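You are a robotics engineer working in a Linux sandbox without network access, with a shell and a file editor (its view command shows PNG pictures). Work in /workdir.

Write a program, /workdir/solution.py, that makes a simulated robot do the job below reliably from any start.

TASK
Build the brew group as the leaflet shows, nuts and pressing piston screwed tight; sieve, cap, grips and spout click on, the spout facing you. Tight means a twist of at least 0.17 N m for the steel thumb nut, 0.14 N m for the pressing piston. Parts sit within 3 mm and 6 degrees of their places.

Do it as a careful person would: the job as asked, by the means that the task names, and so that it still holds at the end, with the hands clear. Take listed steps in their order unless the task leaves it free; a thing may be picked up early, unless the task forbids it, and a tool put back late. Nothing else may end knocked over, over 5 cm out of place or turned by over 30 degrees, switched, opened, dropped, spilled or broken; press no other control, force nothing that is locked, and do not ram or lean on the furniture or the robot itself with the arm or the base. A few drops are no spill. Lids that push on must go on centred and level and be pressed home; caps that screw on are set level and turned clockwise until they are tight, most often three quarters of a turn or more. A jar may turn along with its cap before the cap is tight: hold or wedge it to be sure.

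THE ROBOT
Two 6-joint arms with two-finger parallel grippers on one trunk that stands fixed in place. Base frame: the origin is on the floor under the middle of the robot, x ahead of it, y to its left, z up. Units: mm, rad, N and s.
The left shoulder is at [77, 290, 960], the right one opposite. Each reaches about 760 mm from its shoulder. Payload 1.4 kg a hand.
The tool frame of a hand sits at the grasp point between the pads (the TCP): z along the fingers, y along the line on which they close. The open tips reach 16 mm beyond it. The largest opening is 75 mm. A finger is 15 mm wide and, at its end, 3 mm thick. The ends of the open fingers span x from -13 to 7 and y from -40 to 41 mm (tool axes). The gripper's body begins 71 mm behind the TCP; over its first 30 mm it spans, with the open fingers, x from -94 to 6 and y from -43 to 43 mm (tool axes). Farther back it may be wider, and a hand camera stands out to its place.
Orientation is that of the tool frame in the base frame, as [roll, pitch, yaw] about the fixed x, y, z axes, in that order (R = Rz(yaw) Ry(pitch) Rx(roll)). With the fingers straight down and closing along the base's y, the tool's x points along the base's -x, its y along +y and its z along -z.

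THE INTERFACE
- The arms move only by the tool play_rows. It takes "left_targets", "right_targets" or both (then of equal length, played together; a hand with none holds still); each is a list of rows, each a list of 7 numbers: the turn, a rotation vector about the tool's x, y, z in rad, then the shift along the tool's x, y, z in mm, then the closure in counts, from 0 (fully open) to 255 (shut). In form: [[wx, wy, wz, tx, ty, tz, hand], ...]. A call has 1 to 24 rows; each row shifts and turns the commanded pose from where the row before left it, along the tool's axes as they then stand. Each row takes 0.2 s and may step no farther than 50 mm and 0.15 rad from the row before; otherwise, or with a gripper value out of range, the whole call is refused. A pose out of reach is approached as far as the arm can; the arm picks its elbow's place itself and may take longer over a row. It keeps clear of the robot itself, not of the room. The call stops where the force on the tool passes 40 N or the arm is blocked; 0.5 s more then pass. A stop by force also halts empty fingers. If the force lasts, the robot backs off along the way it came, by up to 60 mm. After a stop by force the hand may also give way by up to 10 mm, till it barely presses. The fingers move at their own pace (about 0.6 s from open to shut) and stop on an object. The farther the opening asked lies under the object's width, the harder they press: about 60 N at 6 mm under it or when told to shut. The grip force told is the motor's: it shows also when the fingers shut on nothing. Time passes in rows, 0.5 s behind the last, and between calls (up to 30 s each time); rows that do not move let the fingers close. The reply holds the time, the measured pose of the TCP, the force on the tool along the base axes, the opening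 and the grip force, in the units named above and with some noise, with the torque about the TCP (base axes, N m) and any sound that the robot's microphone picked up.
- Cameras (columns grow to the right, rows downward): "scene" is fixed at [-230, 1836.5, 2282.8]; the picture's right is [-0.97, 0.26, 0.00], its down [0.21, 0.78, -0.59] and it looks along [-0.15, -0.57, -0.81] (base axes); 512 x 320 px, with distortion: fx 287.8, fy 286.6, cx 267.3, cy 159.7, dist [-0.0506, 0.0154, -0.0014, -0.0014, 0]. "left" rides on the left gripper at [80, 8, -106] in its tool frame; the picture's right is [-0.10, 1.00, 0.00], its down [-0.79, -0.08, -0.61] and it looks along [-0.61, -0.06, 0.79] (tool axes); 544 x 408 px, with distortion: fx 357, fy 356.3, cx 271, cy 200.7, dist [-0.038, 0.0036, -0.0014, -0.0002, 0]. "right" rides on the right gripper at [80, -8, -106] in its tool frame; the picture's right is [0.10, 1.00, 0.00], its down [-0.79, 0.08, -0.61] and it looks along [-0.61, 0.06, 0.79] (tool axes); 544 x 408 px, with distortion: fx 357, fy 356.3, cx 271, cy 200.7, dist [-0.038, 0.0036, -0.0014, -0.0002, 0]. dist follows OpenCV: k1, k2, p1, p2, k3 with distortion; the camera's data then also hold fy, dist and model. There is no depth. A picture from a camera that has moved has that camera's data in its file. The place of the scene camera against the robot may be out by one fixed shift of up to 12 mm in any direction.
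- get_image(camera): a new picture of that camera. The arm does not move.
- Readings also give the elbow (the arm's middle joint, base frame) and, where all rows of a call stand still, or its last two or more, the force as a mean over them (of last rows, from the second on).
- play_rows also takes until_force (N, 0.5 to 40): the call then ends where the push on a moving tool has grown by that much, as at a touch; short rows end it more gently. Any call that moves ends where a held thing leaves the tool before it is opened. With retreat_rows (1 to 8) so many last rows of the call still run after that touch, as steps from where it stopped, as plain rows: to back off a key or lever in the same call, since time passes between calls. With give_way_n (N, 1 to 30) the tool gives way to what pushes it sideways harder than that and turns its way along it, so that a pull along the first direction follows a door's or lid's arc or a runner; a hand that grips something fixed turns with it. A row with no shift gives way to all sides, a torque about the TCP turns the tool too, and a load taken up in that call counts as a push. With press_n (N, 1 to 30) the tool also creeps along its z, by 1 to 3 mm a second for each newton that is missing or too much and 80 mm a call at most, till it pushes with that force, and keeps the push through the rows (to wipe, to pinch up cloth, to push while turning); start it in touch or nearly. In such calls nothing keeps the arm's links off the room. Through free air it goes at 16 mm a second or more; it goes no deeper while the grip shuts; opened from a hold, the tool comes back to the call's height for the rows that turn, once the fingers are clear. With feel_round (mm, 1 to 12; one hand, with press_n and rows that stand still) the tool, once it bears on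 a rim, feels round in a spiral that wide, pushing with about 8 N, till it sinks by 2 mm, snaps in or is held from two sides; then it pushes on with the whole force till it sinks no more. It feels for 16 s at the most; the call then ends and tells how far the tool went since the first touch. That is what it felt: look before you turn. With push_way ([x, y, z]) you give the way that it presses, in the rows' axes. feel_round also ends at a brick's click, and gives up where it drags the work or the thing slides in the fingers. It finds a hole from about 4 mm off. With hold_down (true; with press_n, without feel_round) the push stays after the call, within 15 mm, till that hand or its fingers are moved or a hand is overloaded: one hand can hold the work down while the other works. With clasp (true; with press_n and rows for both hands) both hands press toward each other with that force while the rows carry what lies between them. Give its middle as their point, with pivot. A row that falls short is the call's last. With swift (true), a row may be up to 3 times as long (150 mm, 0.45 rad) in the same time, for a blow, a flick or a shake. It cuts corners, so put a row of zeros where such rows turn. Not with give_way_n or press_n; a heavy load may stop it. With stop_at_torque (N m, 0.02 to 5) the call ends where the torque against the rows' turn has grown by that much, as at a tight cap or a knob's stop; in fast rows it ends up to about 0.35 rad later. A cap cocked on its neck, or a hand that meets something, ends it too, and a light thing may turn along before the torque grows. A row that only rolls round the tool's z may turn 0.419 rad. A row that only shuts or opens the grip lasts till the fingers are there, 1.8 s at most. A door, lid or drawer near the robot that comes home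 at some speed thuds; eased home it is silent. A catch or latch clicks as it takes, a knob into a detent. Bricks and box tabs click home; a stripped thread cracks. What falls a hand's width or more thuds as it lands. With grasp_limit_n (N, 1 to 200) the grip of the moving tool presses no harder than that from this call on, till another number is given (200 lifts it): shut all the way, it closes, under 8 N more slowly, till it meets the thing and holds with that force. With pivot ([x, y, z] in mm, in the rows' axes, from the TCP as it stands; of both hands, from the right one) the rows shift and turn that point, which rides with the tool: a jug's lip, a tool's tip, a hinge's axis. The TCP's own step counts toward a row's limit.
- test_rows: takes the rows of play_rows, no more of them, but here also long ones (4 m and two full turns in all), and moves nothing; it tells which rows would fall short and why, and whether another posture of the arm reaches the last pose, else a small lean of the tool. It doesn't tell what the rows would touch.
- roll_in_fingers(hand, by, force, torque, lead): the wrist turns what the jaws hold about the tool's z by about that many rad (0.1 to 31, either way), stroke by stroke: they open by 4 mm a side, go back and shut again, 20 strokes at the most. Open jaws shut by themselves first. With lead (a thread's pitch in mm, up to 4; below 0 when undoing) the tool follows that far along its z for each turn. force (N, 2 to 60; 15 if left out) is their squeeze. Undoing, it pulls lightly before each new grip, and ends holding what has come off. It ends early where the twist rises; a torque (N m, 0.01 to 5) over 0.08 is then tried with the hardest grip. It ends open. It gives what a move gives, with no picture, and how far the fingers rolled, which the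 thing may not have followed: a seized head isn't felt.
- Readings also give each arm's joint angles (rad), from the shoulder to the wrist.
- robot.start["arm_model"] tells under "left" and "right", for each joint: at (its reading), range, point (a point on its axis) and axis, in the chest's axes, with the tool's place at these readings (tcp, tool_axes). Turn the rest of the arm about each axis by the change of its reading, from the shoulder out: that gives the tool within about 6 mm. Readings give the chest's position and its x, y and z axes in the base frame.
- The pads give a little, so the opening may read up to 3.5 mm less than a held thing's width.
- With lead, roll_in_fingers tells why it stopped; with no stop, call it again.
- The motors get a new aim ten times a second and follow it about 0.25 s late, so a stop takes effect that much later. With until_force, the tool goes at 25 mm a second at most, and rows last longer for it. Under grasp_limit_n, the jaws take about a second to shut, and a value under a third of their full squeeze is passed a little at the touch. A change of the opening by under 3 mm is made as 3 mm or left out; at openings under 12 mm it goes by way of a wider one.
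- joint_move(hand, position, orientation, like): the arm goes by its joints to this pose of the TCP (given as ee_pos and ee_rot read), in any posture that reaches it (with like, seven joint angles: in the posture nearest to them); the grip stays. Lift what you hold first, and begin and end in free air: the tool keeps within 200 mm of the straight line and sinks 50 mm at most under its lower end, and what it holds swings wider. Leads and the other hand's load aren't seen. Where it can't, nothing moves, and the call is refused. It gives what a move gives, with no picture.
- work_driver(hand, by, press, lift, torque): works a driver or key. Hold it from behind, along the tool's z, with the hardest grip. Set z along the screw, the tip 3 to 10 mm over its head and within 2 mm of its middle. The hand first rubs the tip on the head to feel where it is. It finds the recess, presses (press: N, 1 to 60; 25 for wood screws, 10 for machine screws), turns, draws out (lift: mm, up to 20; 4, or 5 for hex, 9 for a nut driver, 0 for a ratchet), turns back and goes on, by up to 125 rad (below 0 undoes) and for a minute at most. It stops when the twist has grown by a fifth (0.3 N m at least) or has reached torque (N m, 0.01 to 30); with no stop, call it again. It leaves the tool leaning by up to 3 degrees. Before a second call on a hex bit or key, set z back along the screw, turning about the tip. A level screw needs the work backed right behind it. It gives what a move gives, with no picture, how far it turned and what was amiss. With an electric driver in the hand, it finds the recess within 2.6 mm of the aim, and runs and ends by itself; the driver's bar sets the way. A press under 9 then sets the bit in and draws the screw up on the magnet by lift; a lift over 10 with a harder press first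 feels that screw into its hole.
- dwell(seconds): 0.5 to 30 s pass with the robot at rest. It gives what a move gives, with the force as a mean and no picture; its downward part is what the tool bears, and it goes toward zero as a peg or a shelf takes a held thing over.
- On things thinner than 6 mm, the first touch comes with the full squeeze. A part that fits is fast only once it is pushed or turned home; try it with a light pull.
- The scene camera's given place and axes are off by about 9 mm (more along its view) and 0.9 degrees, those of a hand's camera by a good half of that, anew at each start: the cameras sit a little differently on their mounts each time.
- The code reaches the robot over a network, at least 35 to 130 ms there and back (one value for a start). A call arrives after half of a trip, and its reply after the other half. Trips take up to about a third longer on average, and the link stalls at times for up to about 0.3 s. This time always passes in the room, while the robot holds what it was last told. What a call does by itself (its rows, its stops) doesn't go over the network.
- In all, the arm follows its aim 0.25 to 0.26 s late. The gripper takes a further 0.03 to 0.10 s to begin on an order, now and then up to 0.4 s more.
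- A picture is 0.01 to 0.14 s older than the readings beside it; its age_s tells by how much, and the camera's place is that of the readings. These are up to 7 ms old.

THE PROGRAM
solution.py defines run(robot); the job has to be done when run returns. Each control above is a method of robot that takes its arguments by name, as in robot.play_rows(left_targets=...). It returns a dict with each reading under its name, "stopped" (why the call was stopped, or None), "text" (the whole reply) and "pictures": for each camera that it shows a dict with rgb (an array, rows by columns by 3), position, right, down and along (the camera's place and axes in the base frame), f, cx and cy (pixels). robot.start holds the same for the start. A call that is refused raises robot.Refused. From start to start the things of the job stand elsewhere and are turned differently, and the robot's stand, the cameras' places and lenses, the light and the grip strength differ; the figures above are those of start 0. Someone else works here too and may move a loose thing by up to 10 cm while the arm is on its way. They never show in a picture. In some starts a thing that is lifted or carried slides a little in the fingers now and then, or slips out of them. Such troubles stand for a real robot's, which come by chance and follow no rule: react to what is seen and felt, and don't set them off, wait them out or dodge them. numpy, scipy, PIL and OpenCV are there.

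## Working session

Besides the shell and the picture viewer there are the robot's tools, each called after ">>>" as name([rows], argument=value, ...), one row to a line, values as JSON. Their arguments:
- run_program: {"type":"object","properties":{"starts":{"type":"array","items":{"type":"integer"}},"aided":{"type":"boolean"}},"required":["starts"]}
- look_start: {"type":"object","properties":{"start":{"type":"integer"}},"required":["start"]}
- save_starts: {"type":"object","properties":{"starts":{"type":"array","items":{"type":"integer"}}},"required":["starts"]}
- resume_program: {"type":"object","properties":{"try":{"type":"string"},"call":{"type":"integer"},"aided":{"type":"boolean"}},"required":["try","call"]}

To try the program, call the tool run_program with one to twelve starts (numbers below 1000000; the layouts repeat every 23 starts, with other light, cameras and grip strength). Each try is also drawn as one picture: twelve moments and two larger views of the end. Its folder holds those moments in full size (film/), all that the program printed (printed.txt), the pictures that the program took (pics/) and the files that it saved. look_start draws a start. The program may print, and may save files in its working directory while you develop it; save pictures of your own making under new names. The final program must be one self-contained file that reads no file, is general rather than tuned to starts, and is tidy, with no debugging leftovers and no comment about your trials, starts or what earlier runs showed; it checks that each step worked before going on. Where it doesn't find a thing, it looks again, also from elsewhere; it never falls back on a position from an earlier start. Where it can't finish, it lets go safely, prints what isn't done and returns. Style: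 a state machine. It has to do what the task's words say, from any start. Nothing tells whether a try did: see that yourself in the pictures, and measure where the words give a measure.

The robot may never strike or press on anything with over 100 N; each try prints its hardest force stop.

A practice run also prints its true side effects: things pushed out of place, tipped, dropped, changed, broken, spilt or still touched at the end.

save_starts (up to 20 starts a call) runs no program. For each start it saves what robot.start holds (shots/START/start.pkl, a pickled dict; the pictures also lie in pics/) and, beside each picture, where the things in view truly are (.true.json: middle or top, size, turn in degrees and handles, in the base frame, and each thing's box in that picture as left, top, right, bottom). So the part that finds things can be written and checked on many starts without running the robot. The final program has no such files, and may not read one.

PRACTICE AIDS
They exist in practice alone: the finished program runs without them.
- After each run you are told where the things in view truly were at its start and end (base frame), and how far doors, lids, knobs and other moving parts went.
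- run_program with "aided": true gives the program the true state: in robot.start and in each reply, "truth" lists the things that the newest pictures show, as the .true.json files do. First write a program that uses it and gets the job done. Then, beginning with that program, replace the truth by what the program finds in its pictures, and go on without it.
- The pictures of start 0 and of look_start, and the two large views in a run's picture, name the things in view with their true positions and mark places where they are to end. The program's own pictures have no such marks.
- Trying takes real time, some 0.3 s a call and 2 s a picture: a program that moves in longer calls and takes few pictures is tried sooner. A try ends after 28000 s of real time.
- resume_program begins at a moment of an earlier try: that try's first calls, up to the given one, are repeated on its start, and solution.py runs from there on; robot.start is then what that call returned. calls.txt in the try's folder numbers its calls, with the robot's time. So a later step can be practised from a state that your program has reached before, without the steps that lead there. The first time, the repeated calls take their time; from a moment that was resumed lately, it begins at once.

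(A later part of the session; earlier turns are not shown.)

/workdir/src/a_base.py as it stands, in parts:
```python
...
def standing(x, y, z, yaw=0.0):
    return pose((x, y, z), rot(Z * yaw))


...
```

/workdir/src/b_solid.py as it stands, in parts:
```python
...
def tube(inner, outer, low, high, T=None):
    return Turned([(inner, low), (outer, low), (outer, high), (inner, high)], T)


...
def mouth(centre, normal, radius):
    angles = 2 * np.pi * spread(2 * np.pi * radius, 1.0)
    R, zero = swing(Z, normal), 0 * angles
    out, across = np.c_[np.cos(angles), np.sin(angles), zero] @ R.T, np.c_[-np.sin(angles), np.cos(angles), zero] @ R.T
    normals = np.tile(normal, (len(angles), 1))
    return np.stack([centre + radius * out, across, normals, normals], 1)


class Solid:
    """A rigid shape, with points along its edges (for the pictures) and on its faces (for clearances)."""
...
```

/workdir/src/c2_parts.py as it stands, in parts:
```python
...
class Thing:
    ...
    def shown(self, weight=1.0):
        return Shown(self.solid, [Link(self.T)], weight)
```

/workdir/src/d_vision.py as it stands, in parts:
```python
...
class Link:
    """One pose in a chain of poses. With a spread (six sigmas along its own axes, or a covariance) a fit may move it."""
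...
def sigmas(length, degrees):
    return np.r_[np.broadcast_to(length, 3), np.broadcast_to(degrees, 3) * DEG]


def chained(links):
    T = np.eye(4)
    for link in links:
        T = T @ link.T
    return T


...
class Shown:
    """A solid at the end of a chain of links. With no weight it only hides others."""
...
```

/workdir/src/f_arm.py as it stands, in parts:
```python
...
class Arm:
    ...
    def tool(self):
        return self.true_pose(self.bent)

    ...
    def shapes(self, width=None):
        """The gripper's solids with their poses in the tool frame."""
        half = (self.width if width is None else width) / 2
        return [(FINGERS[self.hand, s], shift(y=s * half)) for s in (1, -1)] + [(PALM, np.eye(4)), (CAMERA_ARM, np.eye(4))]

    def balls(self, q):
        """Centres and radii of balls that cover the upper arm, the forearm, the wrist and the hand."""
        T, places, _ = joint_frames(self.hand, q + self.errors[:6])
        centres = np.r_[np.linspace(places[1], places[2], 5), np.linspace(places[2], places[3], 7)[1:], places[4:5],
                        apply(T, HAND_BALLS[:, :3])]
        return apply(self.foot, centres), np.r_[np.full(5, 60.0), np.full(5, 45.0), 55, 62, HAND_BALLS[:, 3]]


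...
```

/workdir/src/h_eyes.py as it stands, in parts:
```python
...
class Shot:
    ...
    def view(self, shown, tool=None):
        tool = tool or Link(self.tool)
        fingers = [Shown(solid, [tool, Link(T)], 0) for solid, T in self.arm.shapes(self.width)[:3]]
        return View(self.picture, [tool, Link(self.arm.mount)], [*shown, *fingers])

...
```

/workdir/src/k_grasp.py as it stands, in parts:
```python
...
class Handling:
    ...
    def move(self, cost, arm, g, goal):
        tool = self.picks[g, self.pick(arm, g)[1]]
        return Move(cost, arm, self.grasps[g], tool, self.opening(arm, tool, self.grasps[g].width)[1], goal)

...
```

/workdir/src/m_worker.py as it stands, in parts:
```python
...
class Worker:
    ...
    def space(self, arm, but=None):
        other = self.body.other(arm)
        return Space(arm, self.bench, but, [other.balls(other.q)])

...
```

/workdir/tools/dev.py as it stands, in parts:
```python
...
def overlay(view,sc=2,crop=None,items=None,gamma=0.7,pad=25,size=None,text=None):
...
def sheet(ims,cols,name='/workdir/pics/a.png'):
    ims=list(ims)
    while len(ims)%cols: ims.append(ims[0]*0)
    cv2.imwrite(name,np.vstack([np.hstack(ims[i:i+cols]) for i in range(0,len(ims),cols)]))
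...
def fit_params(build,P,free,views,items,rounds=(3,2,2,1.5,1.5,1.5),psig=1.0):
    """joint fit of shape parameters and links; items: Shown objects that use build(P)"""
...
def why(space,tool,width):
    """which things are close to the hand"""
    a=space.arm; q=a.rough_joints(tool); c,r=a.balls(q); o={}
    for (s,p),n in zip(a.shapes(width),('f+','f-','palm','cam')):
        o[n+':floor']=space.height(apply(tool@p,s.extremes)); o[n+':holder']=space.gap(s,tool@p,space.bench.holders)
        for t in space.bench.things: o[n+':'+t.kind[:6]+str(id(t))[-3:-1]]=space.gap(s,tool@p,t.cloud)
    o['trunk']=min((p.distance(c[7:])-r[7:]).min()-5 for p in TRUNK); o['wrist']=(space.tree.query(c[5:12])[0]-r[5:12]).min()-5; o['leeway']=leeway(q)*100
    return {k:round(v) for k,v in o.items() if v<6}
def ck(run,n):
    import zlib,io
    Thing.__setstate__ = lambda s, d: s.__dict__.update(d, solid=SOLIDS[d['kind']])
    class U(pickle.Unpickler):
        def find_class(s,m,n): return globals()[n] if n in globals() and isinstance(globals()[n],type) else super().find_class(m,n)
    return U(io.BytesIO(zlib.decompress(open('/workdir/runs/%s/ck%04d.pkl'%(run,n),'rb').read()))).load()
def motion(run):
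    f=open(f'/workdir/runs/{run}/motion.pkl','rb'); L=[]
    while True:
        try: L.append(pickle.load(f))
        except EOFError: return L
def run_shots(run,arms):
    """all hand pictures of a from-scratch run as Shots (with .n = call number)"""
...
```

View /workdir/pics/a.png

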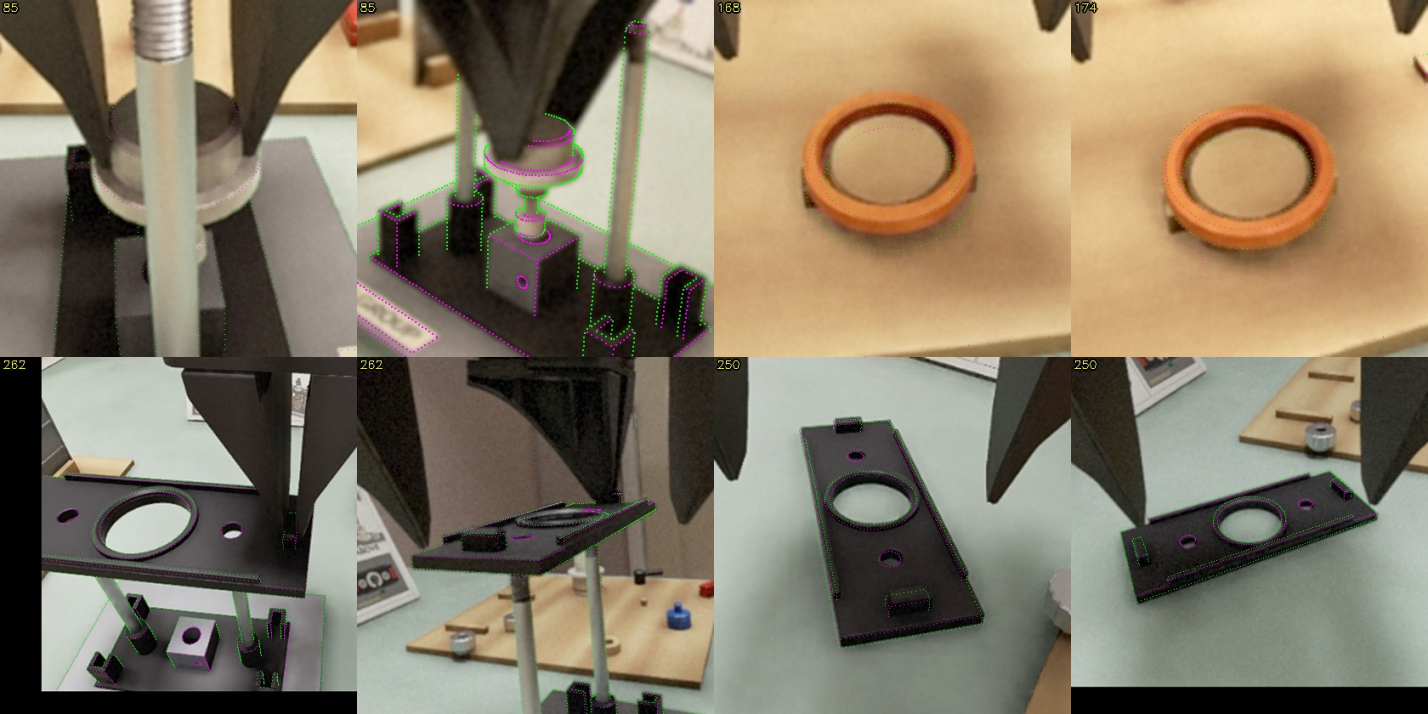

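```bash
cd /workdir; cat > fitm/plate.py <<'E'
exec(open('/workdir/tools/dev.py').read())
j=ck('021_start1',266); w=j.worker; S={s.n:s for s in run_shots('021_start1',w.arms)}; print([n for n in S if 227<n<271])
def build(P):
    pieces=[tube(P['ri'],P['ro'],P['b']-0.01,P['rh'])]
    for s in (1,-1): pieces+=[box((-P['rl'],P['rl']),(s*P['r0'],s*P['r1']),(8,P['rt'])),box((s*P['tx']-P['tw'],s*P['tx']+P['tw']),(-P['tl'],P['tl']),(8,P['th']))]
    return Solid(pieces+[box((-P['L'],P['L']),(-P['W'],P['W']),(P['b'],8))],[mouth([s*ROD_X,0,8],Z,P['h']) for s in (1,-1)],1.6)
P=dict(ri=19.9,ro=22.6,b=1.5,rh=10,rl=58,r0=26,r1=27.9,rt=11.5,tx=67.3,tw=2.7,tl=8,th=14.5,L=76,W=28,h=4.65)
so=build(P); views=[]; items=[]
for ns,T,sp in (((230,232),standing(565,39,739,47*DEG),sigmas((3,3,1),(.3,.3,3))),((247,250,248),standing(566,-2,739,48*DEG),sigmas((3,3,1),(.3,.3,3)))):
    it=Shown(so,[Link(T,sp)]); items.append(it); views+=[S[n].view([it],Link(S[n].tool,sigmas(1,.2))) for n in ns if n in S]
a=j.move.arm; own=[s for n,s in S.items() if 257<n<263]; it=Shown(so,[Link(own[0].tool@a.in_hand,sigmas(2,2))]); items.append(it); b=Shown(w.base.solid,[Link(w.base.T,sigmas((1,1,.02),(.01,.01,.5)))])
views+=[s.view([it,b]+[Shown(x,[Link(own[0].tool@T)],0) for x,T in a.shapes()[:2]],Link(s.tool,sigmas(1,.2))) for s in own]
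fit(views,(8,6,5,4,3)); fit_params(build,P,list(P),views,items)
print([chained(i.links)[2,3] for i in items])
sheet([overlay(v,crop=v.shown[0],size=640,pad=5) for v in (views[1],views[-1])],2)
r=[x for x in motion('021_start1') if x[0]==185][0]; j=ck('021_start1',185); a=j.worker.arms[0]; print('185',a.q,a.tool[:3,3],a.tool[:3,2],a.balls(a.q)[0][[10,11,13,15]].round(),j.worker.base.T[:3,3],why(j.worker.space(a),a.tool,75))
E
python3 fitm/plate.py; ls runs/021_start1/film | head -20
```

```text
[229, 232, 234, 247, 250, 253, 260, 262, 269, 270]
rms 0.35 ri=19.89, ro=22.47, b=2.71, rh=10.00, rl=57.91, r0=25.35, r1=27.68, rt=11.95, tx=67.16, tw=3.10, tl=7.95, th=15.35, L=76.06, W=27.94, h=4.73
[738.4008766974334, 737.9905791078276, 884.8784756770062]
185 [-0.44  1.17  0.49  1.33 -0.08 -0.35] [518.37  84.45 859.48] [ 0.12 -0.13 -0.98] [[ 517.   79. 1105.]
 [ 528.   74. 1032.]
 [ 539.   62.  942.]
 [ 443.  160.  960.]] [373.12  32.69 740.04] {}
00_0s.png
01_24s.png
02_49s.png
03_101s.png
04_144s.png
05_185s.png
06_233s.png
07_296s.png
08_377s.png
09_447s.png
10_558s.png
11_658s.png
```

View /workdir/pics/a.png

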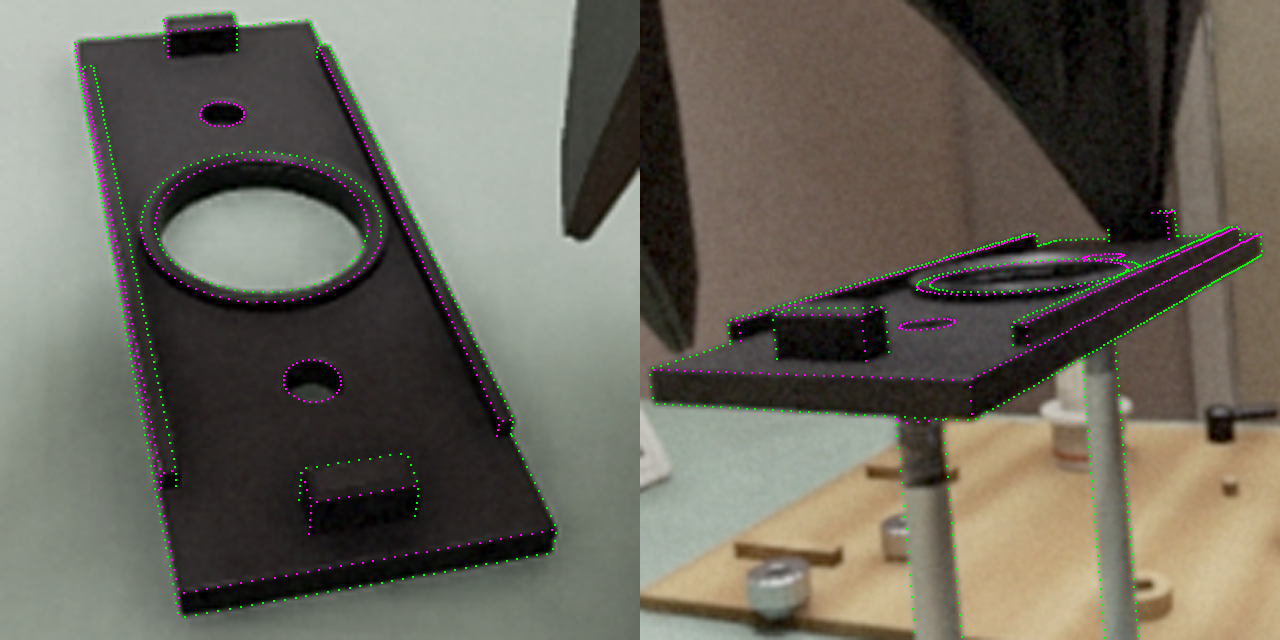

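```bash
cd /workdir && ls && wc -l src/*.py tools/* && cat solution.py && cat tools/devrun.py && cat src/z_dev.py
```

```text
exp
fitm
pics
resume.txt
runs
shots
solution.py
src
start0
tools
   103 src/a_base.py
   220 src/b_solid.py
    49 src/c1_gripper.py
   152 src/c2_parts.py
    34 src/c3_steps.py
   210 src/d_vision.py
    77 src/e_kinematics.py
   262 src/f_arm.py
    51 src/g_bench.py
   208 src/h_eyes.py
   193 src/i_find.py
   126 src/j_space.py
   197 src/k_grasp.py
    52 src/l_drag.py
   402 src/m_worker.py
   137 src/n_job.py
    74 src/z_dev.py
   136 tools/dev.py
     4 tools/devrun.py
     7 tools/ed.py
    11 tools/grid.py
    13 tools/mlog.py
    13 tools/mont.py
     3 tools/o.sh
     5 tools/par.sh
    12 tools/tab.py
     9 tools/v.py
  2760 total
exec(open('/workdir/tools/devrun.py').read())
def run(robot): dev_run(robot, steps=lambda s: {16: STEPS[:5], 1: STEPS[9:12], 12: STEPS[4:10] + STEPS[12:]}[s], stop=lambda job: time.time() - DEV.t0 > 1100)
import os
os.environ['OMP_NUM_THREADS']='1'; os.environ['OPENBLAS_NUM_THREADS']='1'
exec(open('/workdir/tools/dev.py').read())
cv2.setNumThreads(1)
# development hooks (stripped by the build)
import pickle, sys, time, os, json, traceback
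VERBOSE = 1
np.set_printoptions(legacy='1.25')
class DEV: calls = 0; truth = []; pics = 0; stop = None; time = 0; seen = collections.Counter(); most = 4; skip = True
def trace(*a, level=1):
    if level <= VERBOSE: print('%4d' % DEV.calls, *[np.round(x, 2 if np.abs(x).max() < 1 else 1).tolist() if isinstance(x, (np.ndarray, float, np.floating)) or isinstance(x, list) and x and isinstance(x[0], np.ndarray) else x for x in a], flush=True)
def trace_call(arm, r):
    extra = [l for l in r['text'].split('\n') if l and not l.startswith(('left_', 'right_', 'time', 'chest', 'left joints', 'right joints'))]
    if extra or r['stopped']: trace('   !', arm.hand, r['time'], r['stopped'], str(extra)[:330])
def trace_motion(arm, r, aims):
    with open('motion.pkl', 'ab') as f: pickle.dump((DEV.calls, arm.hand, arm.q, arm.aim, np.array(aims), read_joints(arm.hand, r), bool(arm.held), [x.name for x in traceback.extract_stack()[-7:-2]], r[arm.hand + '_contact_force'], r[arm.hand + '_ft_torque'], r[arm.hand + '_gripper_width']), f)
def true_of(kind, middle):
    c = [t for t in DEV.truth if KIND.get(t['name'], t['name']) == kind]
    if not c: return 'no truth'
    t = min(c, key=lambda t: np.linalg.norm(middle - t['centre'])); return f"off {(middle - t['centre']).round(1).tolist()} true yaw {t['yaw']} tilt {t['tilt']}"
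def true_in(base, thing):
    b = [t for t in DEV.truth if t['name'] == 'brew group base'][0]; c = [t for t in DEV.truth if KIND.get(t['name'], t['name']) == thing.kind]
    if not c: return 'no truth'
    t = min(c, key=lambda t: np.linalg.norm(thing.middle - t['centre']))
    return f"mine {apply(inv(base.T), thing.middle).round(1).tolist()} true {apply(inv(standing(*b['centre'][:2], 740, b['yaw'] * DEG)), t['centre']).round(1).tolist()} tilt {t['tilt']} z {t['foot_top_z']}"
def trace_thing(kind, score, T, shots=()):
    if T is None: return trace('  found', kind, 'NONE')
    th = Thing(kind, T); trace('  found', kind, score, th.middle.round(), 'yaw', round(yaw_of(T) / DEG), 'lean', round(lean_of(kind, T) / DEG), true_of(kind, th.middle))
    if shots: it = th.shown(); trace_views([s.view([it]) for s in shots], it)
def trace_views(views, item):
    try: sheet([overlay(v, crop=item, pad=45, size=420, text=str(DEV.calls)) for v in views], len(views), 'v%04d.jpg' % DEV.calls)
    except Exception as e: trace('no overlay', e)
def trace_move(m, direct):
    trace('  plan', 'NONE' if m is None else f"{'seat' if direct else 'bench'} {m.cost:.1f} {m.arm.hand} pick{angle_between(m.pick[:3,2],-Z)/DEG:.0f} put{angle_between((m.goal@m.grasp.T)[:3,2],-Z)/DEG:.0f} w{m.grasp.width:.0f}+{m.opening-m.grasp.width:.0f} {m.goal[:3,3].round()}")
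def trace_skip(job, thing):
    if DEV.skip:
        job.worker.put_down(job.handling(thing).to_bench()); job.steps.pop(0); job.state = 'choose'; trace('SKIP', thing.kind); job.run(); raise Halt()
class Halt(BaseException): pass
def trace_state(job):
    if job.state == 'choose' and hasattr(job, 'after_survey'): job.steps = job.after_survey; del job.after_survey
    b = job.worker.body; robot, reading = b.robot, b.reading; b.robot = None; b.reading = {k: v for k, v in reading.items() if k != 'pictures'}; b.sounds = ''
    blob = pickle.dumps(job); b.robot = robot
    import zlib; open('ck%04d.pkl' % DEV.calls, 'wb').write(zlib.compress(blob, 1))
    trace('==', job.state, job.steps[0].kind if job.steps else '', f'cpu {time.process_time():.0f} wall {time.time() - DEV.t0:.0f} pics {DEV.pics} t {DEV.time:.0f}')
    DEV.seen[job.state, len(job.steps)] += 1
    if DEV.stop and DEV.stop(job) or DEV.seen[job.state, len(job.steps)] > (12 if job.state == 'place_base' else 2 if job.state == 'recover' else DEV.most): raise Halt()
class Counted:
    def __init__(self, robot): self._r = robot
    def __getattr__(self, name):
        f = getattr(self._r, name)
        if not callable(f) or name == 'Refused': return f
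        def call(**kw):
            r = f(**kw); DEV.calls += 1; DEV.time = r.get('time', DEV.time)
            if name == 'get_image':
                DEV.pics += 1; new = r.get('truth') or []
                for t in new:
                    old = [o for o in DEV.truth if o['name'] == t['name'] and not any(o is n for n in new)]
                    twin = t['name'] in ('long spring', 'side frame', 'steel thumb nut', 'release grip')
                    DEV.truth = [o for o in DEV.truth if not (any(o is x for x in old) and (not twin or np.linalg.norm(np.subtract(o['centre'], t['centre'])) < 25))] + [t]
            return r
        return call
def dev_run(robot, stop=None, hook=None, steps=None):
    sys.stdout = open('out.txt', 'w', buffering=1); DEV.t0 = time.time(); DEV.stop = stop
    import types, zlib; m = sys.modules.setdefault(Job.__module__, types.ModuleType('x'))
    for k, v in list(globals().items()):
        if isinstance(v, type) and not hasattr(m, k): setattr(m, k, v)
    Thing.__getstate__ = lambda s: {k: v for k, v in s.__dict__.items() if k != 'solid'}
    Thing.__setstate__ = lambda s, d: s.__dict__.update(d, solid=SOLIDS[d['kind']])
    if robot.start.get('time', 1) > 0:
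        run, call = open('/workdir/resume.txt').read().split(); DEV.calls = int(call)
        job = pickle.loads(zlib.decompress(open('/workdir/runs/%s/ck%04d.pkl' % (run, DEV.calls), 'rb').read())); job.worker.body.robot = Counted(robot)
        job.steps = [min((s for s in STEPS if s.kind == o.kind), key=lambda s: np.abs(s.seat - o.seat).sum()) for o in job.steps]
    else:
        job = Job(Counted(robot))
        if steps: job.after_survey = steps(int(os.getcwd().split('start')[-1]))
    try: (hook or Job.run)(job)
    except Halt: pass
    except Exception: traceback.print_exc(file=sys.stdout)
```

```bash
cd /workdir && cat src/a_base.py src/b_solid.py src/c1_gripper.py
```

```text
"""Builds the brew group with two soft arms and their hand cameras.

Every thing has a geometric model that is fitted to the edges in the pictures. The same fits calibrate
the arms, find the loose parts, tell how a part sits in the fingers and check it once it is placed.
Lengths are in mm, angles in rad, poses are 4 x 4 matrices in the robot's base frame.
"""
import collections
import contextlib
import functools
import heapq
import itertools
import operator

import cv2
import numpy as np
from scipy.optimize import least_squares
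from scipy.spatial import ConvexHull, cKDTree
from scipy.spatial.transform import Rotation

DEG = np.pi / 180
X, Y, Z = np.eye(3)
RANDOM = np.random.default_rng(0)
first = operator.itemgetter(0)


class Trouble(Exception):
    """A step did not go as planned."""


# ---------------------------------------------------------------- poses

def unit(v):
    v = np.asarray(v, float)
    return v / (np.linalg.norm(v, axis=-1, keepdims=True) + 1e-12)


def wrap(angle, period=2 * np.pi):
    return (angle + period / 2) % period - period / 2


def rot(vector):
    return cv2.Rodrigues(np.asarray(vector, float))[0]


def rotvec(R):
    return Rotation.from_matrix(R[..., :3, :3]).as_rotvec()


def pose(p=(0, 0, 0), R=None):
    T = np.eye(4)
    T[:3, 3] = p
    if R is not None:
        T[:3, :3] = R
    return T


def shift(x=0.0, y=0.0, z=0.0):
    return pose((x, y, z))


def turn(axis, angle):
    return pose(R=rot(np.asarray(axis) * angle))


def inv(T):
    return pose(-T[:3, :3].T @ T[:3, 3], T[:3, :3].T)


def apply(T, points):
    return np.asarray(points) @ T[:3, :3].T + T[:3, 3]


def nudge(T, twist):
    """T moved by a shift and a turn along its own axes."""
    return T @ pose(twist[:3], rot(twist[3:]))


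def offset(A, B):
    """The twist that nudges A to B, for single poses or stacks of them."""
    D = np.linalg.inv(A) @ B
    return np.concatenate([D[..., :3, 3], rotvec(D)], -1)


def standing(x, y, z, yaw=0.0):
    return pose((x, y, z), rot(Z * yaw))


def yaw_of(T):
    return np.arctan2(T[1, 0], T[0, 0])


def angle_between(a, b):
    return np.arccos(np.clip(unit(a) @ unit(b), -1, 1))


def swing(a, b):
    """The smallest rotation that takes direction a to direction b."""
    axis = np.cross(a, b)
    if np.linalg.norm(axis) < 1e-9:
        axis = np.cross(a, X if abs(unit(a)[0]) < 0.9 else Y)
    return rot(unit(axis) * angle_between(a, b))


# ---------------------------------------------------------------- solids

def spread(length, spacing):
    """Evenly spread fractions along a length, ends left out."""
    count = max(1, int(length / spacing + 0.637))
    return (np.arange(count) + 0.5) / count


class Hull:
    """A convex piece of a solid."""

    def __init__(self, corners):
        self.corners = np.array(corners, float)
        self.hull = ConvexHull(self.corners)
        equations = self.hull.equations
        self.planes = equations[np.unique(equations.round(3) + 0.0, axis=0, return_index=True)[1]]

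    def creases(self, spacing):
        """Rows of point, tangent and the two face normals along the edges."""
        normals, found = self.hull.equations[:, :3], {}
        for face, others in enumerate(self.hull.neighbors):
            for k, other in enumerate(others):
                if normals[face] @ normals[other] < 0.999:
                    found[tuple(sorted(np.delete(self.hull.simplices[face], k)))] = normals[face], normals[other]
        rows = []
        for (i, j), (n1, n2) in sorted(found.items()):
            a, way = self.corners[i], self.corners[j] - self.corners[i]
            rows += [[a + s * way, unit(way), n1, n2] for s in spread(np.linalg.norm(way), spacing)]
        return np.array(rows)

    def surface(self, spacing):
        """Rows of point and normal on the faces."""
        rows = []
        for plane in self.planes:
            normal = plane[:3]
            R = swing(Z, normal)
            flat = self.corners[abs(self.corners @ normal + plane[3]) < 0.01] @ R
            low, size = flat.min(0), np.ptp(flat, axis=0)
            grid = np.array(list(itertools.product(spread(size[0], spacing), spread(size[1], spacing), [0])))
            points = (low + grid * size) @ R.T
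            rows += [[p, normal] for p in points[self.distance(points) < 0.02]]
        return np.array(rows)

    def distance(self, points):
        return (points @ self.planes[:, :3].T + self.planes[:, 3]).max(-1)

    def holds(self, points):
        return self.distance(points) < 0

    def hides(self, points, eye):
        a = points @ self.planes[:, :3].T + self.planes[:, 3]
        b = self.planes[:, :3] @ eye + self.planes[:, 3] - a + 1e-12
        t = -a / b
        return np.where(b < 0, t, 0).max(1).clip(0) < np.where(b > 0, t, 1).min(1).clip(None, 1)


def box(x, y, z):
    return Hull(list(itertools.product(x, y, z)))


class Turned:
    """A turned piece of a solid: a closed profile of (radius, height), counter-clockwise, round the z of T."""

    def __init__(self, profile, T=None):
        self.T = np.eye(4) if T is None else T
        self.back = inv(self.T)
        self.a = np.array(profile, float)
        self.way = np.roll(self.a, -1, 0) - self.a
        self.normal = unit(self.way[:, ::-1] * [1, -1])

    def _ring(self, rz, angles, placed=True):
        local = np.stack(np.broadcast_arrays(rz[0] * np.cos(angles), rz[0] * np.sin(angles), rz[1]), -1)
        return apply(self.T, local) if placed else local @ self.T[:3, :3].T

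    def along(self, spacing):
        """Rows of (radius, height, radial normal, axial normal) along the profile."""
        return np.array([[*(a + s * way), *n] for a, way, n in zip(self.a, self.way, self.normal)
                         for s in spread(np.linalg.norm(way), spacing) if a[0] + s * way[0] > 0.01])

    def creases(self, spacing):
        rows = []
        for a, n1, n2 in zip(self.a, np.roll(self.normal, 1, 0), self.normal):
            if a[0] > 0.01:
                angles = 2 * np.pi * spread(2 * np.pi * a[0], min(spacing, a[0] / 2.1))
                rows.append(np.stack([self._ring(a, angles), self._ring((1, 0), angles + np.pi / 2, False),
                                      self._ring(n1, angles, False), self._ring(n2, angles, False)], 1))
        return np.concatenate(rows)

    def surface(self, spacing):
        rows = []
        for row in self.along(spacing):
            angles = 2 * np.pi * spread(2 * np.pi * row[0], spacing)
            rows.append(np.stack([self._ring(row[:2], angles), self._ring(row[2:], angles, False)], 1))
        return np.concatenate(rows)

    def outline(self, rows, eye):
        """Point, tangent and normal where the lines of sight graze the given rows of the profile."""
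        e = apply(self.back, eye)
        r, z, nr, nz = rows.T
        cos = (r + nz * (z - e[2]) / nr) / (np.hypot(e[0], e[1]) + 1e-9)
        keep = abs(cos) < 0.98
        half = np.arccos(cos[keep])
        angles = np.arctan2(e[1], e[0]) + np.r_[half, -half]
        r, z, nr, nz = np.tile(rows[keep], (2, 1)).T
        return self._ring((r, z), angles), self._ring((-nz, nr), angles, False), self._ring((nr, nz), angles, False)

    def distance(self, points):
        p = apply(self.back, points)
        d = np.stack([np.hypot(p[:, 0], p[:, 1]), p[:, 2]], 1)[:, None] - self.a
        s = ((d * self.way).sum(2) / (self.way ** 2).sum(1)).clip(0, 1)
        return np.linalg.norm(d - s[..., None] * self.way, axis=2).min(1) * np.where(self.holds(points), -1, 1)

    def holds(self, points):
        p = apply(self.back, points)
        r, z = np.hypot(p[..., 0], p[..., 1])[..., None], p[..., 2:]
        s = (z - self.a[:, 1]) / (self.way[:, 1] + 1e-12)
        return ((s >= 0) & (s < 1) & (self.a[:, 0] + s * self.way[:, 0] > r)).sum(-1) % 2 == 1

    def hides(self, points, eye):
        p = apply(self.back, points)
        d = apply(self.back, eye) - p
        middle = np.array([0, 0, (self.a[:, 1].min() + self.a[:, 1].max()) / 2])
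        reach = np.hypot(self.a[:, 0], self.a[:, 1] - middle[2]).max()
        t = (((middle - p) * d).sum(1) / (d * d).sum(1)).clip(0, 1)
        near = np.linalg.norm(p + t[:, None] * d - middle, axis=1) < reach
        p, d = p[near], d[near]
        pp, pd, dd = [(u[:, :2] * v[:, :2]).sum(1, keepdims=True) for u, v in ((p, p), (p, d), (d, d))]
        nr, nz = self.normal.T
        e, f = (self.normal * self.a).sum(1) - nz * p[:, 2:], -nz * d[:, 2:]
        a, b, c = nr ** 2 * dd - f * f + 1e-12, nr ** 2 * pd - e * f, nr ** 2 * pp - e * e
        square = np.where(abs(nr) < 1e-6, 0, b * b - a * c)
        hit = np.zeros(len(p), bool)
        for sign in (-1, 1):
            t = (-b + sign * np.sqrt(square.clip(0))) / a
            dr = np.sqrt((pp + t * (2 * pd + t * dd)).clip(0)) - self.a[:, 0]
            dz = p[:, 2:] + t * d[:, 2:] - self.a[:, 1]
            s = (dr * self.way[:, 0] + dz * self.way[:, 1]) / (self.way ** 2).sum(1)
            hit |= ((square >= 0) & (t > 0) & (t < 1) & (s >= 0) & (s <= 1) & (abs(dr * nr + dz * nz) < 0.01)).any(1)
        near[near] = hit
        return near


def rod(radius, low, high, T=None):
    return Turned([(0, low), (radius, low), (radius, high), (0, high)], T)


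def tube(inner, outer, low, high, T=None):
    return Turned([(inner, low), (outer, low), (outer, high), (inner, high)], T)


def drawn(corners, normal, spacing=1.5):
    """Edge rows for a closed line on a face: a label, or the mouth of a hole."""
    corners = np.array(corners, float)
    return np.array([[a + s * (b - a), unit(b - a), normal, normal] for a, b in zip(corners, np.roll(corners, -1, 0))
                     for s in spread(np.linalg.norm(b - a), spacing)])


def mouth(centre, normal, radius):
    angles = 2 * np.pi * spread(2 * np.pi * radius, 1.0)
    R, zero = swing(Z, normal), 0 * angles
    out, across = np.c_[np.cos(angles), np.sin(angles), zero] @ R.T, np.c_[-np.sin(angles), np.cos(angles), zero] @ R.T
    normals = np.tile(normal, (len(angles), 1))
    return np.stack([centre + radius * out, across, normals, normals], 1)


class Solid:
    """A rigid shape, with points along its edges (for the pictures) and on its faces (for clearances)."""

    def __init__(self, pieces, marks=(), spacing=1.2, grain=3.0):
        self.pieces = pieces
        rows = np.concatenate([piece.creases(spacing) for piece in pieces])
        angles = 2 * np.pi * spread(16, 1)[:, None, None]
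        around = rows[:, 0] + 0.1 * (np.cos(angles) * rows[:, 2] + np.sin(angles) * np.cross(rows[:, 1], rows[:, 2]))
        filled = self.holds(around).sum(0)
        self.creases = np.concatenate([rows[(filled != 8) & (filled != 16)], *marks])
        self.flanks = [(piece, piece.along(spacing)) for piece in pieces if isinstance(piece, Turned)]
        self.flanks = [(piece, rows[rows[:, 2] > 0.1]) for piece, rows in self.flanks]
        faces = np.concatenate([piece.surface(grain) for piece in pieces])
        self.faces = faces[~self.holds(faces[:, 0] + 0.1 * faces[:, 1])]
        cloud = np.concatenate([self.creases[:, 0], self.faces[:, 0]])
        self.extremes = cloud[ConvexHull(cloud).vertices]
        self.cloud = cloud[np.unique((cloud / grain).round(), axis=0, return_index=True)[1]]
        self.middle, self.half = (cloud.min(0) + cloud.max(0)) / 2, np.ptp(cloud, axis=0) / 2
        self.radius = np.linalg.norm(cloud - self.middle, axis=1).max()

    def without_foot(self):
        """Drops the edges on the table from those that are fitted: the shadow there shifts them."""
        self.creases = self.creases[self.creases[:, 0, 2] > 0.5]
        return self

    def distance(self, points):
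        """How far each point lies outside, at the least; below zero inside."""
        return np.min([piece.distance(points) for piece in self.pieces], 0)

    def holds(self, points):
        return np.any([piece.holds(points) for piece in self.pieces], 0)

    def hides(self, points, eye):
        """Which of the points this solid hides from the eye, all in its own frame."""
        d = eye - points
        t = (((self.middle - points) * d).sum(1) / (d * d).sum(1)).clip(0, 1)
        near = np.linalg.norm(points + t[:, None] * d - self.middle, axis=1) < self.radius + 1
        if near.any():
            near[near] = np.any([piece.hides(points[near], eye) for piece in self.pieces], 0)
        return near

    def edges(self, eye):
        """Point, tangent, outward direction and 'is on the outline' for the edges that the eye sees."""
        p, t, n1, n2 = self.creases.transpose(1, 0, 2)
        f1, f2 = ((eye - p) * n1).sum(1) > 0, ((eye - p) * n2).sum(1) > 0
        front = f1 | f2
        found = [(p[front], t[front], unit(n1 + n2)[front], (f1 != f2)[front])]
        for piece, rows in self.flanks:
            p, t, n = piece.outline(rows, eye)
            found.append((p, t, n, np.ones(len(p), bool)))
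        p, t, n, rim = [np.concatenate(column) for column in zip(*found)]
        seen = ~self.hides(p + 0.15 * n, eye)
        return p[seen], t[seen], n[seen], rim[seen]


# ---------------------------------------------------------------- the gripper's shape (tool frame)

HANDS = ("left", "right")
SIDE = {"left": 1, "right": -1}
OTHER = {"left": "right", "right": "left"}
WIDEST = 75.0
TIP = 15.3
FINGER_LEVELS = (  # z, back x, front x, inner y, outer y; y counts from the face of the tip
    (TIP, -5.75, 6.5, 0.0, 2.73), (-11.4, -30.9, 6.3, 1.0, 7.53), (-42.0, -56.0, 6.05, 2.3, 20.4),
    (-54.2, -94.0, 5.95, 2.8, 25.55), (-61.9, -94.0, 5.9, 3.1, 24.75))


def finger_solid(hand, side):
    """One finger with its slide, as it stands when the gripper is shut."""
    slices = [[(x, side * y, level[0]) for x in level[1:3] for y in level[3:]] for level in FINGER_LEVELS]
    slide = box((-44, 6) if side == SIDE[hand] else (-94, -44), (-35.5 * side, 24 * side), (-78, -62.5))
    return Solid([Hull(a + b) for a, b in zip(slices, slices[1:])] + [slide], spacing=2.5, grain=4.0)


def nominal_mount(hand):
    s = SIDE[hand]
    axes = np.c_[[-0.098 * s, 0.995, 0], [-0.787, -0.0775 * s, -0.612], [-0.609, -0.06 * s, 0.791]]
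    return pose([79.5, 7.8 * s, -106.5], Rotation.from_matrix(axes).as_matrix())


def finger_outline(hand, width):
    """Points and tangents along the fingers' outline as the hand's own camera sees it."""
    outer = [np.array([front, y, z]) for z, _, front, _, y in FINGER_LEVELS]
    back = np.array([(-5.75, -0.07, TIP), (-27.15, 0.85, -7), (-41.73, 1.62, -26), (-55.95, 2.28, -42)])
    lip, root = np.array([6.5, -0.07, TIP]), outer[4]
    both = [(outer[0], outer[1], 14), (outer[1], outer[3], 30), (lip, outer[0], 2), (lip, back[0], 6),
            (back[0], back[1], 16), (back[1], back[2], 14)]
    with_slide = [((5.9, -15, -63.07), (5.9, -28, -63.07), 14), ((3, -35.4, -65), (3, -35.4, -70), 5)]
    plain = [(outer[3], root, 6), (back[2], back[3], 10), (root, root - 14 * X, 12), (root - 19 * Y, root - 3 * Y, 12)]
    rows = []
    for side in (1, -1):
        for a, b, count in both + (with_slide if side == SIDE[hand] else plain):
            way = np.subtract(b, a)
            rows += [np.array([a + (0.08 + 0.84 * s) * way + width / 2 * Y, unit(way)]) * [1, side, 1]
                     for s in spread(count, 1)]
    return np.array(rows).transpose(1, 0, 2)


FINGERS = {(hand, side): finger_solid(hand, side) for hand in HANDS for side in (1, -1)}
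PALM = Solid([box((-87, -1), (-48, 48), (-92, -74)), rod(31, -205, -92, shift(-44))], spacing=6.0, grain=9.0)
CAMERA_ARM = Solid([box((-14, 80), (-12, 12), (-124, -110)), box((70, 108), (-22, 22), (-136, -98))], spacing=6.0, grain=9.0)
HAND_BALLS = np.array([(-44, 0, -125, 45), (-44, 0, -75, 72), (-12, 0, -15, 48), (88, 0, -117, 35), (35, 0, -117, 25)], float)
```

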